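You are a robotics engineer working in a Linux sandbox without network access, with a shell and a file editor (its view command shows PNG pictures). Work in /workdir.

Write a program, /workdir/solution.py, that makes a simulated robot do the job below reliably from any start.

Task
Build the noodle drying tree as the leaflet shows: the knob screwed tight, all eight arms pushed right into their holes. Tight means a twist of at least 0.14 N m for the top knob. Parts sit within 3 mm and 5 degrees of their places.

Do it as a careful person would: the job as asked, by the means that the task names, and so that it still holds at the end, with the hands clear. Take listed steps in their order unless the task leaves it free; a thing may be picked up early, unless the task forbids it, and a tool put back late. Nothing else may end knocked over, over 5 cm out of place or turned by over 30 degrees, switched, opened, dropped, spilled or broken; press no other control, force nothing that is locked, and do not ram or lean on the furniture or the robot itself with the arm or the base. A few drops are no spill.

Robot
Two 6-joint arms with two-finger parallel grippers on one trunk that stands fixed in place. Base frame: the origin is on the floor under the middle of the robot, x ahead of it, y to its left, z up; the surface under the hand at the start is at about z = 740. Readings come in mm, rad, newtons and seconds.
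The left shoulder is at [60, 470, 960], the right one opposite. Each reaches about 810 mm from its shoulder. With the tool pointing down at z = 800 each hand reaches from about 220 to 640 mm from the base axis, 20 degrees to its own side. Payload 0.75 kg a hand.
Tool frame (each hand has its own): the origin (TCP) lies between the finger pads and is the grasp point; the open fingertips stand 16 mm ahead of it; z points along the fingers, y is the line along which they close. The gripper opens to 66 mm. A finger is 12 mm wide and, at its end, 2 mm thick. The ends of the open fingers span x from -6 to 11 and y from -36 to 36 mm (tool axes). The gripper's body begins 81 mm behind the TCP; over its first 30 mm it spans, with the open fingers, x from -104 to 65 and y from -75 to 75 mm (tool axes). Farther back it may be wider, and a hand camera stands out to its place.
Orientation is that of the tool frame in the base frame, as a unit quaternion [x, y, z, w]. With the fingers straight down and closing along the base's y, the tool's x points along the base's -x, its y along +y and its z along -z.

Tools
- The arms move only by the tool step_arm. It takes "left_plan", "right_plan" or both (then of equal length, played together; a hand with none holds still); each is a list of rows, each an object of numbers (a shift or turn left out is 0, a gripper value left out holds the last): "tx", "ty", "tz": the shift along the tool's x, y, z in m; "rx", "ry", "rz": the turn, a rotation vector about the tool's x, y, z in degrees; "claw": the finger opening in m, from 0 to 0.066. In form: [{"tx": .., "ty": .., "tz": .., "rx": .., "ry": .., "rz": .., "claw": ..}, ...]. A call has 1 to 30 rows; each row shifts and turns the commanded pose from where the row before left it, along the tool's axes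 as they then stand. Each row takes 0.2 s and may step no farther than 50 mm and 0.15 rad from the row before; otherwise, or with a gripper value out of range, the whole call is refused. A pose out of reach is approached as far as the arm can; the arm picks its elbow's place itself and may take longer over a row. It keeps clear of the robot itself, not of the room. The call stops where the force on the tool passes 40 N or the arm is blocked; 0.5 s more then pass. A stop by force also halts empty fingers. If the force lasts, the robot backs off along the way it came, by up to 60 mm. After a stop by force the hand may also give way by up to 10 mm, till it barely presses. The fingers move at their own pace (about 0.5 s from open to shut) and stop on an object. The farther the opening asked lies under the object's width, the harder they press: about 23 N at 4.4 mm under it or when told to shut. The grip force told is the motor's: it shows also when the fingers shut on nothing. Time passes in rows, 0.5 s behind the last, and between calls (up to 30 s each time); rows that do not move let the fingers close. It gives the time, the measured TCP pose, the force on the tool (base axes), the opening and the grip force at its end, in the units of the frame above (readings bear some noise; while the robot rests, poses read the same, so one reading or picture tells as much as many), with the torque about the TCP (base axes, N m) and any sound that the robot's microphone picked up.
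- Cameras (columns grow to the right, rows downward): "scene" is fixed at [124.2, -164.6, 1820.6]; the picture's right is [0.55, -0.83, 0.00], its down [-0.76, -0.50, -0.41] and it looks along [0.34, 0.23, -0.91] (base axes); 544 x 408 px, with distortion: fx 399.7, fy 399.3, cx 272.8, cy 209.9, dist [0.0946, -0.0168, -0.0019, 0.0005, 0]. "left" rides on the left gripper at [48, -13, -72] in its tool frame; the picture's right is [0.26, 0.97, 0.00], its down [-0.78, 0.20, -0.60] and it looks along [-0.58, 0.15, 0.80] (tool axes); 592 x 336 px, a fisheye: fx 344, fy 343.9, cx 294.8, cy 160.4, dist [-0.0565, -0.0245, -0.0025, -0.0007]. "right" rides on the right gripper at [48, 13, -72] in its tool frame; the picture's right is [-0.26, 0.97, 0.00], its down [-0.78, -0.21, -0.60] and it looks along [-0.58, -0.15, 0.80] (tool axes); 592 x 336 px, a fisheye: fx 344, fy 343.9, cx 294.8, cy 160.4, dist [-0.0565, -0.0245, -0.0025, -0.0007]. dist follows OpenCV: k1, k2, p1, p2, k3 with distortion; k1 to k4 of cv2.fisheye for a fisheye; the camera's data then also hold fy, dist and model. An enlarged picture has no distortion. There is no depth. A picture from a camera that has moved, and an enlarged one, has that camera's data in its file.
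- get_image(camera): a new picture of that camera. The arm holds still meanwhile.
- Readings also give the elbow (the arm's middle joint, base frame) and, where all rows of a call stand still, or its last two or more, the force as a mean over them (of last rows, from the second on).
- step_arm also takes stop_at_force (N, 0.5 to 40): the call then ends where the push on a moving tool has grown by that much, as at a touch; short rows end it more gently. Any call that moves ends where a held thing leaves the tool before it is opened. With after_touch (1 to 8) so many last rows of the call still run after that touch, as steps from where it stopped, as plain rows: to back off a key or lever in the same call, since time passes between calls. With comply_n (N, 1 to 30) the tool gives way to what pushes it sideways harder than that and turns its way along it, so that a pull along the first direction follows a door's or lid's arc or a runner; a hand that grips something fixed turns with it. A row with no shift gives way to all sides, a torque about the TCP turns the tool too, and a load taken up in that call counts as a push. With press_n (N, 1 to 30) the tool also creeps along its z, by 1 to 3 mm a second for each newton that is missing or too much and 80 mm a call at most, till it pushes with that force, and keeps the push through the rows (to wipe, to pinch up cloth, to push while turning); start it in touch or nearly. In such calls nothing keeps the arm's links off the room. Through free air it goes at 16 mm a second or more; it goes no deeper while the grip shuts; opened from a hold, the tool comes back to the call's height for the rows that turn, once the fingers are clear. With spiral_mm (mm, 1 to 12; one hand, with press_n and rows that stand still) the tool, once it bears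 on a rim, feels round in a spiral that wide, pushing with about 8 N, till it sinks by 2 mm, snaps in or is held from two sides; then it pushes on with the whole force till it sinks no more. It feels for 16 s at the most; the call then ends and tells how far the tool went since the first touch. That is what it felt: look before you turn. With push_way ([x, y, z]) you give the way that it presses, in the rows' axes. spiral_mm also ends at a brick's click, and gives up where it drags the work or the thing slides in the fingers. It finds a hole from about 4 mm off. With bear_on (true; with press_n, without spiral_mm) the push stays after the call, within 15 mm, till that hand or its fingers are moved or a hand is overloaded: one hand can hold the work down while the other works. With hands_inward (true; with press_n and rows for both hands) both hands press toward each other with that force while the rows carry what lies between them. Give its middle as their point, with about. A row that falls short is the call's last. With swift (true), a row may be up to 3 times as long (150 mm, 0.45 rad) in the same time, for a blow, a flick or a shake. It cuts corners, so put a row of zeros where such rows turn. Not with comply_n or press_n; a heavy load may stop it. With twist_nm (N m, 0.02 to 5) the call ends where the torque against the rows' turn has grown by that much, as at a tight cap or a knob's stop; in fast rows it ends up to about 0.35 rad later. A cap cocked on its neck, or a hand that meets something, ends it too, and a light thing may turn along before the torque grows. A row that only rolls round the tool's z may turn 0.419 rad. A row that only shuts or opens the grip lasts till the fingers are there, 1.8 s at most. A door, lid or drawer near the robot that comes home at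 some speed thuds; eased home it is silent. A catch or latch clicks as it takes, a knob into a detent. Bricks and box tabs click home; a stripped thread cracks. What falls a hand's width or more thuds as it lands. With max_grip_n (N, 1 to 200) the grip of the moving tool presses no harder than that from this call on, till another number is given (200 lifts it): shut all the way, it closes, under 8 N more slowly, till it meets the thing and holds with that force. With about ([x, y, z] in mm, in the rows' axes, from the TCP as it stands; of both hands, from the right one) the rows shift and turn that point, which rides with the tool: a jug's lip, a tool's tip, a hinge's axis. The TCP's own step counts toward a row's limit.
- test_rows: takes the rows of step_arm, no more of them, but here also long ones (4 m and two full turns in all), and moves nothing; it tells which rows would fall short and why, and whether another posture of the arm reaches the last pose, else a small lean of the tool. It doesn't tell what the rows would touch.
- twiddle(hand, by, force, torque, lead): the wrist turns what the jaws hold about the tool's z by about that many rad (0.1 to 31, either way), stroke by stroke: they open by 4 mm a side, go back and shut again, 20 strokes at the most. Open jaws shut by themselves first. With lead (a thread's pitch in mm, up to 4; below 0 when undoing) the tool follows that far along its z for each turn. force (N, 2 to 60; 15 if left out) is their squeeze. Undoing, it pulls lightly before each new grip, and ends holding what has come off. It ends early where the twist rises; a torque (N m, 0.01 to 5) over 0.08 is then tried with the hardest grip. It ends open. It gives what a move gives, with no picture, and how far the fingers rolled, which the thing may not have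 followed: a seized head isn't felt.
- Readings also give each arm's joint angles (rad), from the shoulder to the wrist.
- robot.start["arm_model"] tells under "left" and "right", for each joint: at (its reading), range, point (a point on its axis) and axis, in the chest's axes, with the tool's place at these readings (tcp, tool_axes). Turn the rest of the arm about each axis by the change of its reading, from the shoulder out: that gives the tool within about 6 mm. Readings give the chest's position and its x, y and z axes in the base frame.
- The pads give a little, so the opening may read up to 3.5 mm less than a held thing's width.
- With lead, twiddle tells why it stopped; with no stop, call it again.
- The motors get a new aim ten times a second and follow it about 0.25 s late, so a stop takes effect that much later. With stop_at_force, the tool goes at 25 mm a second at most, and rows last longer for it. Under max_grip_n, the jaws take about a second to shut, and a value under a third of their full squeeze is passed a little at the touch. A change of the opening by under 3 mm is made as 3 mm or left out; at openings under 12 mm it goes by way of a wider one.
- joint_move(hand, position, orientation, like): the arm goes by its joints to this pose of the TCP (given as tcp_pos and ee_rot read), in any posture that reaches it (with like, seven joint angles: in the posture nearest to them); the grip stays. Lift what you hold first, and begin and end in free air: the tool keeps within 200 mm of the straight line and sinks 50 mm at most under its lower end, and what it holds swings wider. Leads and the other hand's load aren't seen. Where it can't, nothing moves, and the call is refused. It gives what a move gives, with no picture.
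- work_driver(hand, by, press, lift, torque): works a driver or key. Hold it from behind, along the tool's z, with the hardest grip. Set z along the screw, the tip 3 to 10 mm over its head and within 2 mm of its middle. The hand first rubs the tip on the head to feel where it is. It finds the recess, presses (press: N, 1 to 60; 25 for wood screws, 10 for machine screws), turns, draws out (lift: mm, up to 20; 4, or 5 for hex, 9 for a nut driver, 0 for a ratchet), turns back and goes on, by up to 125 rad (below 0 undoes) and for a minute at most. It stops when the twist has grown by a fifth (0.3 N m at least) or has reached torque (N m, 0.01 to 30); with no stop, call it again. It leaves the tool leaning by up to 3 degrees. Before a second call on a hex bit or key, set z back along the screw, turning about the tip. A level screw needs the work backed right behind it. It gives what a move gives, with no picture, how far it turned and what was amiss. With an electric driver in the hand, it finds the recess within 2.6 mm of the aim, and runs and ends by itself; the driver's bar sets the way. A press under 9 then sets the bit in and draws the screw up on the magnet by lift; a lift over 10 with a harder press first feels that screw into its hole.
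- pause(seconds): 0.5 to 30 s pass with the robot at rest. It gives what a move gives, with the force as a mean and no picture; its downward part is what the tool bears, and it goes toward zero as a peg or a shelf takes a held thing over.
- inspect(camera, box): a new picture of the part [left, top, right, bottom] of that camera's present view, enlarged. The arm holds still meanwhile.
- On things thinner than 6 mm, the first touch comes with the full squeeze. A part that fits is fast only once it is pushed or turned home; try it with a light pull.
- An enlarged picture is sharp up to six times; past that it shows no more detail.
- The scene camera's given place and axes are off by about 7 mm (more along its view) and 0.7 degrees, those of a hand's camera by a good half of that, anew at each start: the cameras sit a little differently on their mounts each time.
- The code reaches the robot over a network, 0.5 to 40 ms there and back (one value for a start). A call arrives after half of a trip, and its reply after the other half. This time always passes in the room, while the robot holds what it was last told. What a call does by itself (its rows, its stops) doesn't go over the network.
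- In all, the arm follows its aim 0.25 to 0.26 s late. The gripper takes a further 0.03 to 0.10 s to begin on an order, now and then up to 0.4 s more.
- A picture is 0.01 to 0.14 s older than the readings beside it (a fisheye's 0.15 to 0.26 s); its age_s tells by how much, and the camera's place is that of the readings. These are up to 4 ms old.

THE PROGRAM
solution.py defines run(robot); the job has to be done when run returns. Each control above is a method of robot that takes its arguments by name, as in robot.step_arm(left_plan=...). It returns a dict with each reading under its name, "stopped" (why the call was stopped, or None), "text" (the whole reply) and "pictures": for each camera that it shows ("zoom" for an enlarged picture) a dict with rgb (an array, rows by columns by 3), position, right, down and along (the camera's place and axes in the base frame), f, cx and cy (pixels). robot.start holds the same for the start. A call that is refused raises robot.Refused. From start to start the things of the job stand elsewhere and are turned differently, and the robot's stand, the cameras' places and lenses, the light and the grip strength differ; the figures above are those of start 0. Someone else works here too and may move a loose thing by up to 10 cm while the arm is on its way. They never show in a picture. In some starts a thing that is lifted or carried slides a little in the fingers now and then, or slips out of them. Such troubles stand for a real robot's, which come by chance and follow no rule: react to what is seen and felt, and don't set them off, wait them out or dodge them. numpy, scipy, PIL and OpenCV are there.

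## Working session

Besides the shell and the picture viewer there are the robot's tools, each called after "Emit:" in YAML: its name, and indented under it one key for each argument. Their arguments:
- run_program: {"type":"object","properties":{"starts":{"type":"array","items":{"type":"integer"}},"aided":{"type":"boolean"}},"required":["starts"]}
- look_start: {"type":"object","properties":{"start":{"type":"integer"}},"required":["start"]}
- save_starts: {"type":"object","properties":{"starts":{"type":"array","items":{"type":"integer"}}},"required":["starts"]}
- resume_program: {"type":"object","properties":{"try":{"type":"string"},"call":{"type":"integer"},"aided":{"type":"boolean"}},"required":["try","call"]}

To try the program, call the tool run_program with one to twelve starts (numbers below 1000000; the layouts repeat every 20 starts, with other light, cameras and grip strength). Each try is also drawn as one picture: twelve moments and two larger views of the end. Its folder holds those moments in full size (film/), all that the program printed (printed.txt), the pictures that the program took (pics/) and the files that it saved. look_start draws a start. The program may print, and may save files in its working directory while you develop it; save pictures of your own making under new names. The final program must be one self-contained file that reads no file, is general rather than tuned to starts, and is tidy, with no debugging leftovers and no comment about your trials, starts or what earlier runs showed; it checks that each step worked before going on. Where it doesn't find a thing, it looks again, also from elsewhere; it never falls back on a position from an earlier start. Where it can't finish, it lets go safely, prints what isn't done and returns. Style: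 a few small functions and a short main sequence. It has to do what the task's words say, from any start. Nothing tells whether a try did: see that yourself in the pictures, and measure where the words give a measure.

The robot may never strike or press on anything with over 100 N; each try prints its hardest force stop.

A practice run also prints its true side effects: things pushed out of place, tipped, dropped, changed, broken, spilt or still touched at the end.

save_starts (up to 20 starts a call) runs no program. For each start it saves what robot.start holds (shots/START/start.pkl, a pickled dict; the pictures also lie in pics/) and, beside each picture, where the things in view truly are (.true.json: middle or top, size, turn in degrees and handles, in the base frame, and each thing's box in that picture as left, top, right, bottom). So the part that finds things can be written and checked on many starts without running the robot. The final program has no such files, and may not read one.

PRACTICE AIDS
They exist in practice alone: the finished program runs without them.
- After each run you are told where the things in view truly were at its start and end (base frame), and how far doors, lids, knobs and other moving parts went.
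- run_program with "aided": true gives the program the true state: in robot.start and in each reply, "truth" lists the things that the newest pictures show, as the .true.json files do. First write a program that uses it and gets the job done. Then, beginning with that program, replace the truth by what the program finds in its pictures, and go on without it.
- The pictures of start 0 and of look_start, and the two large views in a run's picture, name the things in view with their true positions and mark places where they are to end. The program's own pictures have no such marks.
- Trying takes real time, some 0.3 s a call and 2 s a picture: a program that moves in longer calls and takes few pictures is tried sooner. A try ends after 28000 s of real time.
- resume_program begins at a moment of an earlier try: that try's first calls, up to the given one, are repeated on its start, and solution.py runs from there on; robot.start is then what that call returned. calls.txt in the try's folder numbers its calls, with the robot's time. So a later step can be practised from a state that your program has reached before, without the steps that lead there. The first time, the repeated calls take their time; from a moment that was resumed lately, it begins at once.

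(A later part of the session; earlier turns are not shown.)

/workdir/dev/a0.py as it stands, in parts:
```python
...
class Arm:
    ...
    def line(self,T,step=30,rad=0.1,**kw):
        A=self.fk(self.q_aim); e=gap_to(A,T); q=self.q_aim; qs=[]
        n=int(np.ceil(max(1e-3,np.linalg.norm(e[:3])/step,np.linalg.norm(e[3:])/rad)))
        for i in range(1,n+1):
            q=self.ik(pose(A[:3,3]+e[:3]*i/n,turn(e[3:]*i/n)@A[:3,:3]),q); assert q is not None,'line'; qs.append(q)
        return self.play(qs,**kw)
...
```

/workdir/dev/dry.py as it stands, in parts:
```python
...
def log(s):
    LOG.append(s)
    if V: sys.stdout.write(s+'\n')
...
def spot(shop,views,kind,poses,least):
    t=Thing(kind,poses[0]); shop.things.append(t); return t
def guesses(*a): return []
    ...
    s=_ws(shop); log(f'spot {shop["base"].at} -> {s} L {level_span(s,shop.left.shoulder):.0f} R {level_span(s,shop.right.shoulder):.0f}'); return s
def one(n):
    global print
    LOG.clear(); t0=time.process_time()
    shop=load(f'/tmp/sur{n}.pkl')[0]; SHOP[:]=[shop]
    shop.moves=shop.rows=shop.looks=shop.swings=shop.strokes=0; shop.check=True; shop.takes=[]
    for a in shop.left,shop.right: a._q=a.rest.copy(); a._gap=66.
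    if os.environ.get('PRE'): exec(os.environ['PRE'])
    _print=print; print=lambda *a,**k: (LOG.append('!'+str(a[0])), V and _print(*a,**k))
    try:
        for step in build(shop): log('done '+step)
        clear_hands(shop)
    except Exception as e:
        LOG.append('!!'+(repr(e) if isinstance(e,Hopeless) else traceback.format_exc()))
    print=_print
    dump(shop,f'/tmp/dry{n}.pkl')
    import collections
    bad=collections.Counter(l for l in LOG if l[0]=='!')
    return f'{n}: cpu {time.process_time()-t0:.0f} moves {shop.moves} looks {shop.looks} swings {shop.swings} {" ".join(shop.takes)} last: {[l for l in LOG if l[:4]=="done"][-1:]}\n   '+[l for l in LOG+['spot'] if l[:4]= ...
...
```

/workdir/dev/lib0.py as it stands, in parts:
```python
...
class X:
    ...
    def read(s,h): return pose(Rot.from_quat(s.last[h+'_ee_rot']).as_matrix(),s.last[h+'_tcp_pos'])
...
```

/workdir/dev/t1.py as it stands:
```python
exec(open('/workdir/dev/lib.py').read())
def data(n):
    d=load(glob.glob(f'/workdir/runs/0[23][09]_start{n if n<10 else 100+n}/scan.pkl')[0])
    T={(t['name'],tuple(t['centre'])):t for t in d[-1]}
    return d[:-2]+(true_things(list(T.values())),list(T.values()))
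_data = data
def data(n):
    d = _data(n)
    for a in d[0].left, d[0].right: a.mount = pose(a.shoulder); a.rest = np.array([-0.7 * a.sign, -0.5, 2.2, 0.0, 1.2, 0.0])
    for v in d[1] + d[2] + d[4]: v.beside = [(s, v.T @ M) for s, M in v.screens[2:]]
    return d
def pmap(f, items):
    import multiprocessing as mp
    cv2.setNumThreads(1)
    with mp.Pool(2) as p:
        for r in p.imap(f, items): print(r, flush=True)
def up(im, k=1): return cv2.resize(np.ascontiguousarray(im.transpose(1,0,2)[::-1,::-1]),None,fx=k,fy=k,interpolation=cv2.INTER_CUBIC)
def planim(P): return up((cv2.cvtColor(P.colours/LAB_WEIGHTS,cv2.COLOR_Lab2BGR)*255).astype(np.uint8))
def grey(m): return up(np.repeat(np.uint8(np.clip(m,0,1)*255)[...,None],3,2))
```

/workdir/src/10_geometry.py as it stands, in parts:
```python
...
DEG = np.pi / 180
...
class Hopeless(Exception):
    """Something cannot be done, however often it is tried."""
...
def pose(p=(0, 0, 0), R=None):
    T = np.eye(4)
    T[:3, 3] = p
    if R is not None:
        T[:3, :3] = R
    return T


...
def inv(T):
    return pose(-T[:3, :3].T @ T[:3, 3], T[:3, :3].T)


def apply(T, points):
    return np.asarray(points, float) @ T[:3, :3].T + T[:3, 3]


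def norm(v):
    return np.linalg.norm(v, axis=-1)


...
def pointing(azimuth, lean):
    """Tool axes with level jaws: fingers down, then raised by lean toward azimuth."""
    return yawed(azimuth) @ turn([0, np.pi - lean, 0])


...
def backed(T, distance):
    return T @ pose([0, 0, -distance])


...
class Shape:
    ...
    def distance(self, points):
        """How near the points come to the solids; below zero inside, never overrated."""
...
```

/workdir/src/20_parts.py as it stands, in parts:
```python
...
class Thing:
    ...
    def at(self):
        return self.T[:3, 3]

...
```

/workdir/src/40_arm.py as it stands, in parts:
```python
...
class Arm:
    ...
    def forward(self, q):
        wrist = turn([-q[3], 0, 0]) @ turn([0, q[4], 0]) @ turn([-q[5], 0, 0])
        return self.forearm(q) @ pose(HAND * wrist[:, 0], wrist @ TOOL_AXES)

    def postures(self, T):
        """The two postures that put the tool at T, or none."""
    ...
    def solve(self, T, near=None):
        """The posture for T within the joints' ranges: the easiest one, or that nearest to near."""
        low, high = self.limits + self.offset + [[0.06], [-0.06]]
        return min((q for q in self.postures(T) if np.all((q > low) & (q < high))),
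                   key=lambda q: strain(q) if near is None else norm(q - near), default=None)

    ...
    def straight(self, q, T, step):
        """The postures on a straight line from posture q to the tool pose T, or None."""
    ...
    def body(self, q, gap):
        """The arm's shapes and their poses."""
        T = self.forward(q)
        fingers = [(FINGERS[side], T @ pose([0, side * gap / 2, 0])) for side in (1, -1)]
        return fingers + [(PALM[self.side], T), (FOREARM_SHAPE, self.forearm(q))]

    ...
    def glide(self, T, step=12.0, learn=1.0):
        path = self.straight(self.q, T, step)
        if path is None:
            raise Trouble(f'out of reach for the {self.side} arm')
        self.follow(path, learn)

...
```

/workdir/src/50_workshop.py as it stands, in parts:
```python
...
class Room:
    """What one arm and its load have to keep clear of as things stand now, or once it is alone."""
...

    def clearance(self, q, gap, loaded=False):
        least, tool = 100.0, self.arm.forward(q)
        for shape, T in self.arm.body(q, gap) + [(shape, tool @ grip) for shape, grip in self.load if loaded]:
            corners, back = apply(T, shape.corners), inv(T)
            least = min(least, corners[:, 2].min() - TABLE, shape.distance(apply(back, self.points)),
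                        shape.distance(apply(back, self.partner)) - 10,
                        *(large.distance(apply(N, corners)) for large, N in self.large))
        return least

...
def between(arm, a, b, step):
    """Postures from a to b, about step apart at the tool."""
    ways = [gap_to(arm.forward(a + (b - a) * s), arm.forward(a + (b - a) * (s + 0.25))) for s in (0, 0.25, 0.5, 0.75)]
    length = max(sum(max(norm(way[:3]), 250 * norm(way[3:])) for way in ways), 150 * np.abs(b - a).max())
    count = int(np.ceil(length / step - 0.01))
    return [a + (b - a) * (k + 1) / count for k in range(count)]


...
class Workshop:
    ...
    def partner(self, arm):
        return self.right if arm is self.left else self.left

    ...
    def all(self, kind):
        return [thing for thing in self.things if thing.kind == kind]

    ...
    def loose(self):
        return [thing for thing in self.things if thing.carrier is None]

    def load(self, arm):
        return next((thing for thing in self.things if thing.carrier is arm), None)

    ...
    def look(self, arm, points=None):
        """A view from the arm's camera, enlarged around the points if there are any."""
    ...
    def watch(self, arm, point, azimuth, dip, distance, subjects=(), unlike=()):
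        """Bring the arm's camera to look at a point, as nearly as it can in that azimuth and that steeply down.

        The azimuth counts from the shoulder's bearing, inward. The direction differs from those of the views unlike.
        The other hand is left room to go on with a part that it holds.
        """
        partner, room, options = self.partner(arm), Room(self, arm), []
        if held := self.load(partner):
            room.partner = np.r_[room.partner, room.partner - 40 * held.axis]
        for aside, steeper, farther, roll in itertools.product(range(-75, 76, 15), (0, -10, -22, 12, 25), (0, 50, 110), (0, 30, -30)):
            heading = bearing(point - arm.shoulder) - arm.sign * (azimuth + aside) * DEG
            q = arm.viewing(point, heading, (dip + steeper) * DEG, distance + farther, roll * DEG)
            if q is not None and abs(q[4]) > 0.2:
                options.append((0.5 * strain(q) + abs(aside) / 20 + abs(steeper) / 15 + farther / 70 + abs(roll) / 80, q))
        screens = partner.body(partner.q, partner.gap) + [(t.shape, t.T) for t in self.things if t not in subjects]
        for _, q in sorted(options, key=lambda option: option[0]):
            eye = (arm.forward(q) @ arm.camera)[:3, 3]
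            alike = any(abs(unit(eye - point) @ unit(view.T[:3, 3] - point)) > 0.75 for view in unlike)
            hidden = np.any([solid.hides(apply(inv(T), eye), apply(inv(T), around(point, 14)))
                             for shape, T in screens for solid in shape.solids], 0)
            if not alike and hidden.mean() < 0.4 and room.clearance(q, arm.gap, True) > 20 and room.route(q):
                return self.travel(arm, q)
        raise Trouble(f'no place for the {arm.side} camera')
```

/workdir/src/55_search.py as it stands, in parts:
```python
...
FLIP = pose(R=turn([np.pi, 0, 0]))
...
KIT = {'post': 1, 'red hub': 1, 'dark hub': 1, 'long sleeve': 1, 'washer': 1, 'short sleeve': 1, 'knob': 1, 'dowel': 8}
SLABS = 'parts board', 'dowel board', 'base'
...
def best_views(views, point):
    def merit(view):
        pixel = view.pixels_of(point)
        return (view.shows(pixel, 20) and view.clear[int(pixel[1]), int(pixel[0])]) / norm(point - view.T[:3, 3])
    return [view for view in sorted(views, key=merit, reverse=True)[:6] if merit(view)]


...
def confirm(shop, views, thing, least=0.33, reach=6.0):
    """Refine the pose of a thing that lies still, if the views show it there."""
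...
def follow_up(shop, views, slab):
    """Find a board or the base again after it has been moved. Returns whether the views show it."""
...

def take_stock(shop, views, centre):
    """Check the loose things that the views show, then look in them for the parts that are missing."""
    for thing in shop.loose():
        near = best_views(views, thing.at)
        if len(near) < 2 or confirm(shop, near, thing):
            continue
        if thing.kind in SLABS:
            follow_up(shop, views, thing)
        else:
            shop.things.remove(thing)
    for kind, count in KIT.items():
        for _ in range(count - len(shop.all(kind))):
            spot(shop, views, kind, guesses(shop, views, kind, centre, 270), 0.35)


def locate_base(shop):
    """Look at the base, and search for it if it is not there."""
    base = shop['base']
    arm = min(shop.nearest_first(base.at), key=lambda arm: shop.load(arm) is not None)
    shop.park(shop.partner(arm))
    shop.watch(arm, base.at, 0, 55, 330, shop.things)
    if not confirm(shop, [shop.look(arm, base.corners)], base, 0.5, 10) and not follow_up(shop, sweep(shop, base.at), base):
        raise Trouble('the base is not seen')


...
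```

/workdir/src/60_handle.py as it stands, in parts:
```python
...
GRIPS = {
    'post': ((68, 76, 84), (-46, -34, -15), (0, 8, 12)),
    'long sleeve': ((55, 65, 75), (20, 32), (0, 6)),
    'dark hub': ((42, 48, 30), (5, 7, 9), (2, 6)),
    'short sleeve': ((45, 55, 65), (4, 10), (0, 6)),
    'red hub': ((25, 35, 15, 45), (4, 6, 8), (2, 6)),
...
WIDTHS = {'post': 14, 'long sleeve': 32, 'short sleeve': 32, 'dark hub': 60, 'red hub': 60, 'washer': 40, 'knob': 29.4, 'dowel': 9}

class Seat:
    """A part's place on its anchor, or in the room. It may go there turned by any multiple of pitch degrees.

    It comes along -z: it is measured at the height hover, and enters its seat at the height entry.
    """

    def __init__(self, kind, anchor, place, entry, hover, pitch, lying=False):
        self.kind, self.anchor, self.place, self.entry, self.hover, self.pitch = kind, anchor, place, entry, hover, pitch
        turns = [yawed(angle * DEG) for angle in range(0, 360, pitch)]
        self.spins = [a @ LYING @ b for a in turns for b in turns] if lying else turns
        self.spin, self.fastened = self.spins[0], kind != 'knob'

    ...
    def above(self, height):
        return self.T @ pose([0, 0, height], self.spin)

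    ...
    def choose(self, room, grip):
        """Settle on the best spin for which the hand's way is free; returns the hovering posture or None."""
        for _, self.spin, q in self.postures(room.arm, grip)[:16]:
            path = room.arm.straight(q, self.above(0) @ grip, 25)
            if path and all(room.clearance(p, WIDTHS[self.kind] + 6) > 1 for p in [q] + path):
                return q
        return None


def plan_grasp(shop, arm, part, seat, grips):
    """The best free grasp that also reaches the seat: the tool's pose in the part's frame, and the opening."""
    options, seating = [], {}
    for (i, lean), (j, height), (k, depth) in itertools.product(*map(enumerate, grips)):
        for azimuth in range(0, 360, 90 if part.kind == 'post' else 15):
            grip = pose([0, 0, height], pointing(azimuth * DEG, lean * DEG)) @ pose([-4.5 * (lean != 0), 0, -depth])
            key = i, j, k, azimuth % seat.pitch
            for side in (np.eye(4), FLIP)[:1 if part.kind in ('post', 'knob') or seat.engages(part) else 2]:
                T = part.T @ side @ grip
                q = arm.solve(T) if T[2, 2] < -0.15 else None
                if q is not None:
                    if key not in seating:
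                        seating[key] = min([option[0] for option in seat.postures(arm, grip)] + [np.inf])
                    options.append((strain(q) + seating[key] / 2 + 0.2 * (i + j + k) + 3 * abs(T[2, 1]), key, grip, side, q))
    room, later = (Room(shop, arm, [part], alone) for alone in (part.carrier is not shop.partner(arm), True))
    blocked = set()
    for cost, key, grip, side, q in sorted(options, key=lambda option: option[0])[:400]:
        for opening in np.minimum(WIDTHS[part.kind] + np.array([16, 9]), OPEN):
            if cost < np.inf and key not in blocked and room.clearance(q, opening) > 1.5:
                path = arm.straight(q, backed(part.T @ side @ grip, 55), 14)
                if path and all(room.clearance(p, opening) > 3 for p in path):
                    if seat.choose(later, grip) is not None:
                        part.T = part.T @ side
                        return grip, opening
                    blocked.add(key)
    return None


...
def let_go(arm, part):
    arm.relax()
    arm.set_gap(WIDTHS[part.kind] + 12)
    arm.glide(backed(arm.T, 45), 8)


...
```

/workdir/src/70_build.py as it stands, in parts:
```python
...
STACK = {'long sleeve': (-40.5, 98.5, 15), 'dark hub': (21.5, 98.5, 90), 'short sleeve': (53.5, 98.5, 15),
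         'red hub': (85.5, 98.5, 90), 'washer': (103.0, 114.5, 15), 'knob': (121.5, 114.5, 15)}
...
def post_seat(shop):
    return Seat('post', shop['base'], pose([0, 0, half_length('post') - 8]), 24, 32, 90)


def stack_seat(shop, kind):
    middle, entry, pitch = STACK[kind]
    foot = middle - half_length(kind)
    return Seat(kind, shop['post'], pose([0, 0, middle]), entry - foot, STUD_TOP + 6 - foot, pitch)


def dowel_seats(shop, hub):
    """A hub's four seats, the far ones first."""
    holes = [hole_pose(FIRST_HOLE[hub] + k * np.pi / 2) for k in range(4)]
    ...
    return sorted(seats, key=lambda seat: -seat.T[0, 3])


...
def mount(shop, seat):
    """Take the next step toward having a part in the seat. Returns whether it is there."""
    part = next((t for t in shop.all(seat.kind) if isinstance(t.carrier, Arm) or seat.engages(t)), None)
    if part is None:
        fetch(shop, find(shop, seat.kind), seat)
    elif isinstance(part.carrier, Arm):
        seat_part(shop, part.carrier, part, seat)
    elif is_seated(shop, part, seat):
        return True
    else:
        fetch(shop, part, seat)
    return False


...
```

```bash
cd /workdir && python3 - <<'EOF'
p='/workdir/src/55_search.py'
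s=open(p).read()
old=s[s.index("def take_stock"):s.index("def locate_base")]
new='''def take_stock(shop, views, centre):
    """Check the loose things that the views show, then look in them for the parts that are missing.

    A part that shows neither at its old place nor elsewhere is left to a closer look.
    """
    doubted = []
    for thing in shop.loose():
        near = best_views(views, thing.at)
        if len(near) < 2 or confirm(shop, near, thing):
            continue
        if thing.kind in SLABS:
            follow_up(shop, views, thing)
        else:
            shop.things.remove(thing)
            doubted.append(thing)
    for kind, count in KIT.items():
        for _ in range(count - len(shop.all(kind))):
            spot(shop, views, kind, guesses(shop, views, kind, centre, 270), 0.35)
    for part in doubted:
        if len(shop.all(part.kind)) < KIT[part.kind] and all(norm(part.at - other.at) > 15 for other in shop.things):
            shop.things.append(part)


'''
s=s.replace(old,new)
open(p,'w').write(s)
EOF
python3 dev/t6.py 4; timeout 570 python3 dev/dry.py
```

```text
4 | 1 1.8 90/90 | 0 -0.4 0/0 | 0 -0.8 0/0 | 0 1.6 0/0 | 0 1.0 0/0 | 1 0.6 0/0 | 0 1.5 0/0 dz -0.4 n=8 edge 230.0 t=34
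0: cpu 67 moves 423 looks 113 swings 12 lpo lpo llo lda lsh lre lwa lkn rdo rdo ldo rdo rdo rdo last: ['done arm']
   spot [563.55  56.31 755.92] -> [423.55  96.31 755.92] L 521 R 673
   15x !Trying again: the dowel cannot change hands.
   1x !!Hopeless('it did not work out in many tries')
1: cpu 105 moves 207 looks 89 swings 12 lpo lpo llo lda lsh lre lwa lkn last: ['done washer']
   spot [557.31 122.4  755.86] -> [477.31 122.4  755.86] L 543 R 725
   14x !Trying again: no hand can take the knob.
   1x !!Hopeless('it did not work out in many tries')
2: cpu 43 moves 63 looks 32 swings 0  last: []
   spot
   16x !Trying again: no hand can take the post.
   1x !!Hopeless('it did not work out in many tries')
3: cpu 61 moves 272 looks 103 swings 14 lpo lpo llo lda lsh lre lwa lkn rdo ldo ldo ldo ldo ldo ldo ldo ldo ldo ldo ldo ldo ldo ldo ldo ldo last: ['done arm']
   spot [438.38  76.81 756.  ] -> [338.38  66.81 756.  ] L 490 R 605
   1x !clear left -15.3 in ['persist', 'move_tree', 'let_go', 'glide']
   1x !clear left -15.4 in ['move_tree', 'locate_base', 'watch', 'travel']
   16x !Trying again: no free way for the left arm.
   1x !!Hopeless('it did not work out in many tries')
4: cpu 34 moves 399 looks 138 swings 16 lpo lpo llo lda lsh lre lwa lkn rdo ldo rdo rdo ldo rdo rdo rdo ldo rdo rdo last: ['done last check of the arms']
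   spot [479.42  85.37 755.95] -> [349.42  75.37 755.95] L 489 R 617
5: cpu 27 moves 282 looks 99 swings 8 lpo rpo llo lda lsh lre lwa lkn lkn lkn lkn lkn lkn last: ['done washer']
   spot [491.06 -71.56 755.97] -> [401.06 -91.56 755.97] L 657 R 509
   5x !Trying again: out of reach for the left arm.
   1x !!Hopeless('it did not work out in many tries')
6: cpu 70 moves 372 looks 96 swings 14 lpo lpo llo lda lsh lre lwa lkn ldo rdo rdo last: ['done arm']
   spot [509.71  65.18 755.89] -> [399.71 115.18 755.89] L 491 R 677
   15x !Trying again: the dowel cannot change hands.
   1x !!Hopeless('it did not work out in many tries')
7: cpu 32 moves 294 looks 99 swings 17 lpo rpo llo lda lsh lre lwa lkn lkn lkn lkn lkn lkn last: ['done washer']
   spot [579.3   -8.3  755.59] -> [409.3  -38.3  755.59] L 617 R 555
   5x !Trying again: out of reach for the left arm.
   1x !!Hopeless('it did not work out in many tries')
8: cpu 56 moves 220 looks 80 swings 6 lpo rpo llo lda lsh lre lwa rwa rwa rwa rwa rwa rwa rwa rwa rwa rwa rwa rwa rwa rwa last: ['done red hub']
   spot [495.72 -92.82 755.99] -> [ 395.72 -112.82  755.99] L 673 R 490
   14x !Trying again: no free way for the right arm.
   1x !!Hopeless('it did not work out in many tries')
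9: cpu 7 moves 32 looks 32 swings 0  last: []
   spot
   16x !Trying again: no hand can take the post.
   1x !!Hopeless('it did not work out in many tries')
10: cpu 35 moves 394 looks 138 swings 16 lpo lpo llo lda lsh lre lwa lkn rdo ldo rdo rdo rdo rdo rdo ldo rdo rdo last: ['done last check of the arms']
   spot [450.81  21.6  756.23] -> [360.81  71.6  756.23] L 499 R 620
   1x !Trying again: out of reach for the left arm.
11: cpu 34 moves 392 looks 137 swings 14 lpo lpo llo lda lsh lre lwa lkn rdo rdo rdo ldo rdo rdo rdo ldo rdo rdo last: ['done last check of the arms']
   spot [458.15   2.25 756.05] -> [338.15  32.25 756.05] L 519 R 574
12: cpu 32 moves 401 looks 138 swings 18 lpo lpo llo lda lsh lre lwa lkn rdo ldo rdo rdo ldo rdo rdo rdo ldo rdo rdo last: ['done last check of the arms']
   spot [589.58  33.93 756.18] -> [389.58  53.93 756.18] L 531 R 619
   1x !clear right -20.1 in ['seat_part', 'hand_over', 'let_go', 'glide']
   1x !clear right -18.7 in ['seat_part', 'carry', 'park', 'travel']
13: cpu 34 moves 393 looks 137 swings 16 lpo lpo llo lda lsh lre lwa lkn rdo rdo rdo ldo rdo rdo rdo ldo rdo rdo last: ['done last check of the arms']
   spot [499.79  36.1  756.18] -> [369.79  56.1  756.18] L 517 R 611
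14: cpu 32 moves 390 looks 137 swings 14 lpo lpo llo lda lsh lre lwa lkn rdo rdo ldo rdo rdo rdo ldo rdo rdo rdo last: ['done last check of the arms']
   spot [508.81  19.71 755.76] -> [378.81  79.71 755.76] L 504 R 635
15: cpu 32 moves 385 looks 136 swings 14 lpo lpo llo lda lsh lre lwa lkn rdo rdo ldo rdo rdo rdo rdo rdo rdo last: ['done last check of the arms']
   spot [426.08  32.76 755.86] -> [356.08  42.76 755.86] L 520 R 592
16: cpu 7 moves 32 looks 32 swings 0  last: []
   spot
   16x !Trying again: no hand can take the post.
   1x !!Hopeless('it did not work out in many tries')
17: cpu 189 moves 142 looks 62 swings 10 lpo lpo llo lda lsh lre last: ['done red hub']
   spot [517.64  74.41 755.73] -> [417.64  94.41 755.73] L 519 R 668
   16x !Trying again: no hand can take the washer.
   1x !!Hopeless('it did not work out in many tries')
18: cpu 34 moves 396 looks 137 swings 18 lpo lpo llo lda lsh lre lwa lkn rdo rdo ldo rdo rdo rdo ldo rdo rdo rdo last: ['done last check of the arms']
   spot [480.78  32.28 755.73] -> [390.78  52.28 755.73] L 533 R 618
19: cpu 37 moves 397 looks 138 swings 20 lpo lpo llo lda lsh lre lwa lkn rdo rdo ldo rdo rdo rdo ldo rdo rdo rdo last: ['done last check of the arms']
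   spot [441.43 -40.32 755.98] -> [351.43   9.68 755.98] L 545 R 561
   1x !clear left -0.9 in ['persist', 'move_tree', 'let_go', 'glide']
   1x !clear left -1.7 in ['move_tree', 'locate_base', 'watch', 'travel']
   1x !clear left 0.3 in ['fetch', 'take', 'take', 'glide']
   1x !Trying again: out of reach for the left arm.
```

```bash
cd /workdir && cat > dev/d1.py <<'EOF'
exec(open('/workdir/dev/dry.py').read().split("if __name__")[0])
def why(shop, arm, part, seat, grips, top=12):
    rows=[]; room=Room(shop,arm,[part],part.carrier is not shop.partner(arm)); later=Room(shop,arm,[part],True); n=0
    for lean,height,depth in itertools.product(*grips):
        for azimuth in range(0,360,90 if part.kind=='post' else 15):
            grip = pose([0, 0, height], pointing(azimuth * DEG, lean * DEG)) @ pose([-4.5 * (lean != 0), 0, -depth])
            for f,side in enumerate((np.eye(4), FLIP)[:1 if part.kind in ('post', 'knob') else 2]):
                T=part.T@side@grip
                if T[2,2]>-0.15: continue
                q=arm.solve(T); n+=1
                if q is None: continue
                op=min(WIDTHS[part.kind]+9,66); c=room.clearance(q,op)
                path=arm.straight(q,backed(T,55),14); pc=min(room.clearance(p,op) for p in path) if path else -99
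                rows.append((min(c,pc),lean,height,depth,azimuth,f,c,pc,grip))
    print(arm.side,part.kind,part.at,'options',n,'reachable',len(rows))
    for r in sorted(rows,key=lambda r:-r[0])[:top]:
        P=seat.postures(arm,r[-1]); cl=[]
        for _,seat.spin,q in P[:4]:
            path=arm.straight(q,seat.above(0)@r[-1],25); cl.append(round(float(min(later.clearance(p,WIDTHS[part.kind]+6) for p in [q]+path)),1) if path else None)
        print('   lean %d h %.0f d %.0f az %d flip %d clear %.1f path %.1f'%r[1:-1],'seatings',len(P),cl)
def state(n):
    shop=load(f'/tmp/dry{n}.pkl'); SHOP[:]=[shop]; return shop
EOF
cat > /tmp/a.py <<'EOF'
exec(open('/workdir/dev/d1.py').read())
for n in 2,9,16:
    shop=state(n); print(n,'base',ps(shop['base'].T),'post',ps(shop['post'].T))
    why(shop,shop.left,shop['post'],post_seat(shop),GRIPS['post'],6)
EOF
python3 /tmp/a.py
```

```text
2 base [470.81 -38.35 756.34] z[-0. -0.  1.] yaw 71.9 post [442.51 373.1  764.38] z[ 1. -0. -0.] yaw 89.9
left post [442.51 373.1  764.38] options 27 reachable 27
   lean 84 h -46 d 12 az 0 flip 0 clear -7.0 path -7.8 seatings 1 [8.1]
   lean 68 h -15 d 8 az 0 flip 0 clear -8.1 path -7.9 seatings 2 [30.0, 21.9]
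   lean 84 h -46 d 8 az 0 flip 0 clear -7.7 path -8.1 seatings 1 [4.1]
   lean 68 h -15 d 12 az 0 flip 0 clear -8.1 path -7.4 seatings 2 [30.0, 24.3]
   lean 84 h -15 d 8 az 0 flip 0 clear -8.2 path -8.4 seatings 1 [20.1]
   lean 84 h -15 d 12 az 0 flip 0 clear -8.3 path -8.4 seatings 1 [21.4]
9 base [480.02  17.22 755.81] z[-0. -0.  1.] yaw 10.9 post [442.47 429.79 765.75] z[1. 0. 0.] yaw 90.0
left post [442.47 429.79 765.75] options 27 reachable 27
   lean 84 h -15 d 12 az 0 flip 0 clear -3.0 path 10.1 seatings 2 [21.4, 22.5]
   lean 84 h -46 d 12 az 0 flip 0 clear -3.0 path 9.0 seatings 1 [8.1]
   lean 84 h -46 d 0 az 0 flip 0 clear -3.0 path -1.8 seatings 1 [-3.9]
   lean 84 h -46 d 8 az 0 flip 0 clear -3.0 path 5.4 seatings 1 [4.1]
   lean 84 h -34 d 12 az 0 flip 0 clear -3.1 path 9.0 seatings 2 [9.0, 9.0]
   lean 76 h -15 d 12 az 0 flip 0 clear -6.6 path 7.0 seatings 2 [29.9, 30.0]
16 base [501.33  38.27 755.77] z[-0. -0.  1.] yaw 59.5 post [487.86 426.87 765.84] z[1. 0. 0.] yaw 90.2
left post [487.86 426.87 765.84] options 27 reachable 27
   lean 84 h -46 d 8 az 0 flip 0 clear 1.9 path 1.1 seatings 1 [4.1]
   lean 84 h -46 d 12 az 0 flip 0 clear 2.3 path 0.8 seatings 1 [8.1]
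   lean 84 h -46 d 0 az 0 flip 0 clear -1.1 path 0.8 seatings 1 [-3.9]
   lean 76 h -46 d 12 az 0 flip 0 clear -1.2 path -2.7 seatings 1 [15.6]
   lean 84 h -34 d 8 az 0 flip 0 clear -1.9 path -3.1 seatings 1 [5.0]
   lean 84 h -34 d 12 az 0 flip 0 clear -2.2 path -3.1 seatings 1 [9.0]
```

```bash
cd /workdir && cat >> dev/d1.py <<'EOF'
def blockers(shop,arm,q,gap,without=()):
    out=[]
    for nm,(shape,T) in zip(('f+','f-','palm','forearm'),arm.body(q,gap)):
        for t in shop.things:
            if t in without: continue
            d=shape.distance(apply(inv(T)@t.T,t.shape.skin))
            if d<5: out.append((nm,t.kind,round(float(d),1)))
        for k,(s,N) in enumerate(shop.keep_out):
            d=min(shape.distance(apply(inv(T)@N,s.skin)),s.distance(apply(inv(N)@T,shape.corners)))
            if d<5: out.append((nm,f'keep{k}',round(float(d),1)))
    return out
def top(shop,extra=(),name='/tmp/a.png'):
    im=np.full((800,1300,3),255,np.uint8)
    def px(p): return np.int32(np.c_[650-p[:,1],850-p[:,0]])
    for s,T,c in [(t.shape,t.T,(0,0,200) if t.kind in KIT else (120,120,120)) for t in shop.things]+[(s,T,(200,150,0)) for s,T in shop.keep_out]+[(s,T,(0,150,0)) for s,T in extra]:
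        for so in s.solids: cv2.polylines(im,[cv2.convexHull(px(apply(T,so.corners)))],True,c,1,cv2.LINE_AA)
    cv2.line(im,(0,int(850-shop.table_edge)),(1300,int(850-shop.table_edge)),(0,0,0))
    for a in shop.left,shop.right: cv2.circle(im,tuple(px(a.shoulder[None])[0]),6,(0,0,0),-1)
    cv2.imwrite(name,im); return im
EOF
cat > /tmp/a.py <<'EOF'
exec(open('/workdir/dev/d1.py').read())
ims=[]
for n in 2,9,16:
    shop=state(n); part=shop['post']; arm=shop.left
    grip = pose([0, 0, -46], pointing(0, 76 * DEG)) @ pose([-4.5, 0, -8]); q=arm.solve(part.T@grip)
    print(n,blockers(shop,arm,q,23,[part]), [(t.kind,(inv(shop['parts board'].T)@t.T)[:3,3].round()) for t in shop.things if t.kind in STACK])
    ims.append(top(shop,arm.body(q,23))[200:600,50:550])
cv2.imwrite('/tmp/a.png',np.hstack(ims))
EOF
python3 /tmp/a.py
```

```text
2 [('f-', 'long sleeve', -8.1), ('palm', 'long sleeve', -12.2)] [('red hub', array([ 20., -31.,  15.])), ('dark hub', array([-114.,   44.,   16.])), ('long sleeve', array([-5., 70., 55.])), ('washer', array([71., 52.,  8.])), ('short sleeve', array([167.,  17.,  17.])), ('knob', array([ 30., -99.,  20.]))]
9 [('palm', 'long sleeve', -11.0)] [('red hub', array([ -46., -151.,   15.])), ('dark hub', array([-82.,  51.,  15.])), ('long sleeve', array([10., 42., 55.])), ('washer', array([87., 42.,  8.])), ('short sleeve', array([ 132., -159.,   20.])), ('knob', array([ 15., -46.,  19.]))]
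16 [('f+', 'long sleeve', -1.1), ('palm', 'long sleeve', -3.2)] [('red hub', array([ 49., -89.,  17.])), ('dark hub', array([83., 63., 17.])), ('long sleeve', array([ 11., 163.,  47.])), ('washer', array([-105.,   55.,    9.])), ('short sleeve', array([ 180., -104.,   17.])), ('knob', array([-181., -199.,   11.]))]
```

View /tmp/a.png

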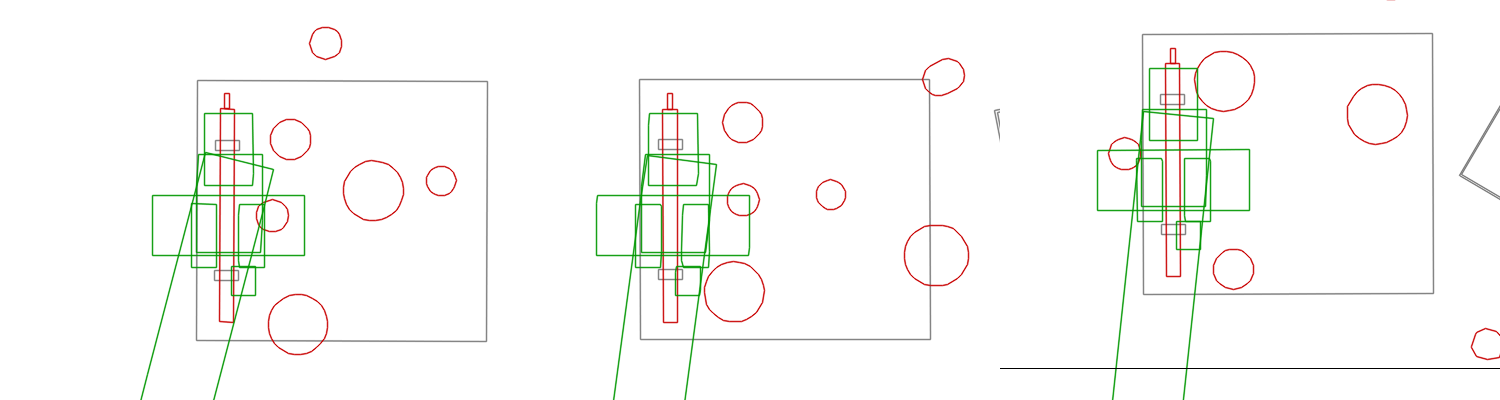

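```bash
cd /workdir && python3 - <<'EOF'
p='/workdir/src/60_handle.py'
s=open(p).read()
s=s.replace("'post': ((68, 76, 84), (-46, -34, -15), (0, 8, 12)),","'post': ((68, 76, 84), (-46, -30, -10, 20, 42, 82), (0, 8, 12)),")
s=s.replace('''            path = room.arm.straight(q, self.above(0) @ grip, 25)
            if path and all(room.clearance(p, WIDTHS[self.kind] + 6) > 1 for p in [q] + path):
                return q
''','''            down = room.arm.straight(q, self.above(0) @ grip, 25)
            back = down and room.arm.straight(down[-1], backed(self.above(0) @ grip, RETREAT), 25)
            if back and all(room.clearance(p, WIDTHS[self.kind] + 12) > 1 for p in [q] + down + back):
                return q
''')
s=s.replace("\n\n\nclass Seat:","\nRETREAT = 45\n\n\nclass Seat:")
s=s.replace("arm.glide(backed(arm.T, 45), 8)","arm.glide(backed(arm.T, RETREAT), 8)")
s=s.replace('''    blocked = set()
''','''    if isinstance(part.carrier, Arm):
        room.make_way(-RETREAT * part.carrier.T[:3, 2])
    blocked = set()
''')
open(p,'w').write(s)
p='/workdir/src/50_workshop.py'
s=open(p).read()
s=s.replace("            room.partner = np.r_[room.partner, room.partner - 40 * held.axis]","            room.make_way(-40 * held.axis)")
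s=s.replace('''    def clearance(self, q''','''    def make_way(self, shift):
        """Leave the other arm room to make that shift."""
        self.partner = np.r_[self.partner, self.partner + shift]

    def clearance(self, q''')
open(p,'w').write(s)
p='/workdir/dev/dry.py'
s=open(p).read()
s=s.replace("def one(n):","""_rec=recover
def recover(shop,*a):
    tb=traceback.extract_tb(sys.exc_info()[2]); log('!  at '+'>'.join(f.name for f in tb[1:]))
    if os.environ.get('STOP'): raise Hopeless('stop')
    _rec(shop,*a)
def one(n):""")
open(p,'w').write(s)
EOF
STOP=1 timeout 570 python3 dev/dry.py 0 2 3 5 6 7 8 9 10 12 16 19
```

```text
0: cpu 27 moves 295 looks 98 swings 12 lpo lpo llo lda lsh lre lwa lkn rdo rdo ldo rdo rdo rdo last: ['done arm']
   spot [563.55  56.31 755.92] -> [423.55  96.31 755.92] L 521 R 673
   1x !Trying again: the dowel cannot change hands.
   1x !  at mount>seat_part>hand_over
   1x !!Hopeless('stop')
2: cpu 16 moves 182 looks 62 swings 10 lpo lpo llo lda lsh lre lwa lkn last: ['done washer']
   spot [470.81 -38.35 756.34] -> [350.81  11.65 756.34] L 543 R 563
   1x !clear left -16.6 in ['seat_part', 'enter', 'settle', 'glide']
   2x !clear left -10.7 in ['seat_part', 'enter', 'creep', 'glide']
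   1x !clear left -10.0 in ['mount', 'seat_part', 'enter', 'glide']
   1x !clear right -3.8 in ['mount', 'seat_part', 'park', 'travel']
   1x !Trying again: out of reach for the left arm.
   1x !  at mount>seat_part>let_go>glide
   1x !!Hopeless('stop')
3: cpu 19 moves 209 looks 72 swings 14 lpo lpo llo lda lsh lre lwa lkn rdo ldo last: ['done arm']
   spot [438.38  76.81 756.  ] -> [338.38  66.81 756.  ] L 490 R 605
   1x !Trying again: no free way for the left arm.
   1x !  at mount>fetch>take>take>travel
   1x !!Hopeless('stop')
5: cpu 17 moves 195 looks 66 swings 8 lpo rpo llo lda lsh lre lwa lkn lkn last: ['done washer']
   spot [491.06 -71.56 755.97] -> [401.06 -91.56 755.97] L 657 R 509
   1x !Trying again: out of reach for the left arm.
   1x !  at mount>seat_part>enter>settle>glide
   1x !!Hopeless('stop')
6: cpu 24 moves 244 looks 81 swings 14 lpo lpo llo lda lsh lre lwa lkn ldo rdo rdo last: ['done arm']
   spot [509.71  65.18 755.89] -> [399.71 115.18 755.89] L 491 R 677
   1x !Trying again: the dowel cannot change hands.
   1x !  at mount>seat_part>hand_over
   1x !!Hopeless('stop')
7: cpu 16 moves 181 looks 62 swings 8 lpo rpo llo lda lsh lre lwa lkn last: ['done washer']
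   spot [579.3   -8.3  755.59] -> [409.3  -38.3  755.59] L 617 R 555
   1x !Trying again: out of reach for the left arm.
   1x !  at mount>seat_part>enter>settle>glide
   1x !!Hopeless('stop')
8: cpu 17 moves 167 looks 53 swings 6 lpo rpo llo lda lsh lre lwa rwa last: ['done red hub']
   spot [495.72 -92.82 755.99] -> [ 395.72 -112.82  755.99] L 673 R 490
   1x !Trying again: no free way for the right arm.
   1x !  at mount>fetch>take>take>travel
   1x !!Hopeless('stop')
9: cpu 15 moves 177 looks 62 swings 8 lpo lpo llo lda lsh lre lwa lkn last: ['done washer']
   spot [480.02  17.22 755.81] -> [340.02  27.22 755.81] L 524 R 571
   1x !Trying again: out of reach for the left arm.
   1x !  at mount>seat_part>let_go>glide
   1x !!Hopeless('stop')
10: cpu 15 moves 183 looks 62 swings 12 lpo lpo llo lda lsh lre lwa lkn last: ['done washer']
   spot [450.81  21.6  756.23] -> [360.81  71.6  756.23] L 499 R 620
   1x !Trying again: out of reach for the left arm.
   1x !  at mount>seat_part>let_go>glide
   1x !!Hopeless('stop')
12: cpu 33 moves 401 looks 138 swings 18 lpo lpo llo lda lsh lre lwa lkn rdo ldo rdo rdo ldo rdo rdo rdo ldo rdo rdo last: ['done last check of the arms']
   spot [589.58  33.93 756.18] -> [389.58  53.93 756.18] L 531 R 619
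16: cpu 16 moves 179 looks 62 swings 8 lpo lpo llo lda lsh lre lwa lkn last: ['done washer']
   spot [501.33  38.27 755.77] -> [401.33  58.27 755.77] L 535 R 629
   1x !Trying again: out of reach for the left arm.
   1x !  at mount>seat_part>let_go>glide
   1x !!Hopeless('stop')
19: cpu 17 moves 183 looks 62 swings 10 lpo lpo llo lda lsh lre lwa lkn last: ['done washer']
   spot [441.43 -40.32 755.98] -> [351.43   9.68 755.98] L 545 R 561
   1x !clear left 0.3 in ['fetch', 'take', 'take', 'glide']
   1x !Trying again: out of reach for the left arm.
   1x !  at mount>seat_part>let_go>glide
   1x !!Hopeless('stop')
```

```bash
cd /workdir && cat > /tmp/a.py <<'EOF'
exec(open('/workdir/dev/d1.py').read())
shop=state(3); print(shop.left.limits)
def dbg_route(shop,arm,goal):
    room=Room(shop,arm); print('start',arm.q,arm.T[:3,3],'goal',goal,arm.forward(goal)[:3,3],arm.forward(goal)[:3,2],room.clearance(arm.q,arm.gap),room.clearance(goal,arm.gap),blockers(shop,arm,goal,arm.gap))
    print([round(room.clearance(q,arm.gap)) for q in between(arm,arm.q,goal,20)])
    return top(shop,arm.body(goal,arm.gap)+shop.partner(arm).body(shop.partner(arm).q,20))
ims=[]
for n in 3,8:
    shop=state(n); shop.check=False
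    if n==3: arm=shop.left; part=shop['dowel']; part=sorted((p for p in shop.loose() if p.kind=='dowel'),key=lambda p:-p.at[1])[0]; seat=dowel_seats(shop,'dark hub')[1]
    else: arm=shop.right; part=shop['washer']; seat=stack_seat(shop,'washer')
    g=plan_grasp(shop,arm,part,seat,GRIPS[part.kind]); print(part.at)
    ims.append(dbg_route(shop,arm,arm.solve(backed(part.T@g[0],55),arm.solve(part.T@g[0]))))
cv2.imwrite('/tmp/a.png',np.vstack([i[150:] for i in ims]))
EOF
python3 /tmp/a.py
```

```text
[[-3.05 -1.82  0.03 -3.05 -1.83 -3.05]
 [ 3.05  1.22  3.11  3.05  2.2   3.05]]
[ 400.17 -105.72  761.77]
start [-0.7 -0.5  2.2  0.   1.2  0. ] [ 254.37  634.44 1021.62] goal [ 1.19  0.83  1.27 -0.82  0.58  2.1 ] [365.9  -81.01 813.97] [ 0.57 -0.34 -0.75] 30.0 9.111805764642781 []
[30, 30, 30, 30, 30, 30, 30, 30, 30, 30, 30, 30, 30, 30, 30, 30, 30, 30, 30, 30, 30, 30, 30, 30, 30, 30, 30, 30, 30, 30, 30, 30, 30, 30, 30, 30, 30, 28, 17, 0, -4, -19, -22, -17, -16, -11, -4, 9]
[340.  20. 743.]
start [ 0.7 -0.5  2.2  0.   1.2  0. ] [ 254.26 -638.27 1021.5 ] goal [-1.06  0.78  1.22  0.01  0.97 -0.01] [336.44  13.84 813.27] [ 0.09  0.15 -0.98] 30.0 18.97375501255192 []
[30, 30, 30, 30, 30, 30, 30, 30, 30, 30, 30, 30, 30, 30, 30, 30, 30, 30, 30, 30, 30, 30, 30, 30, 30, 30, 30, 30, 30, 29, 19, 8, -12, -15, -12, -16, -16, -16, -13, -3, 6, 19]
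```

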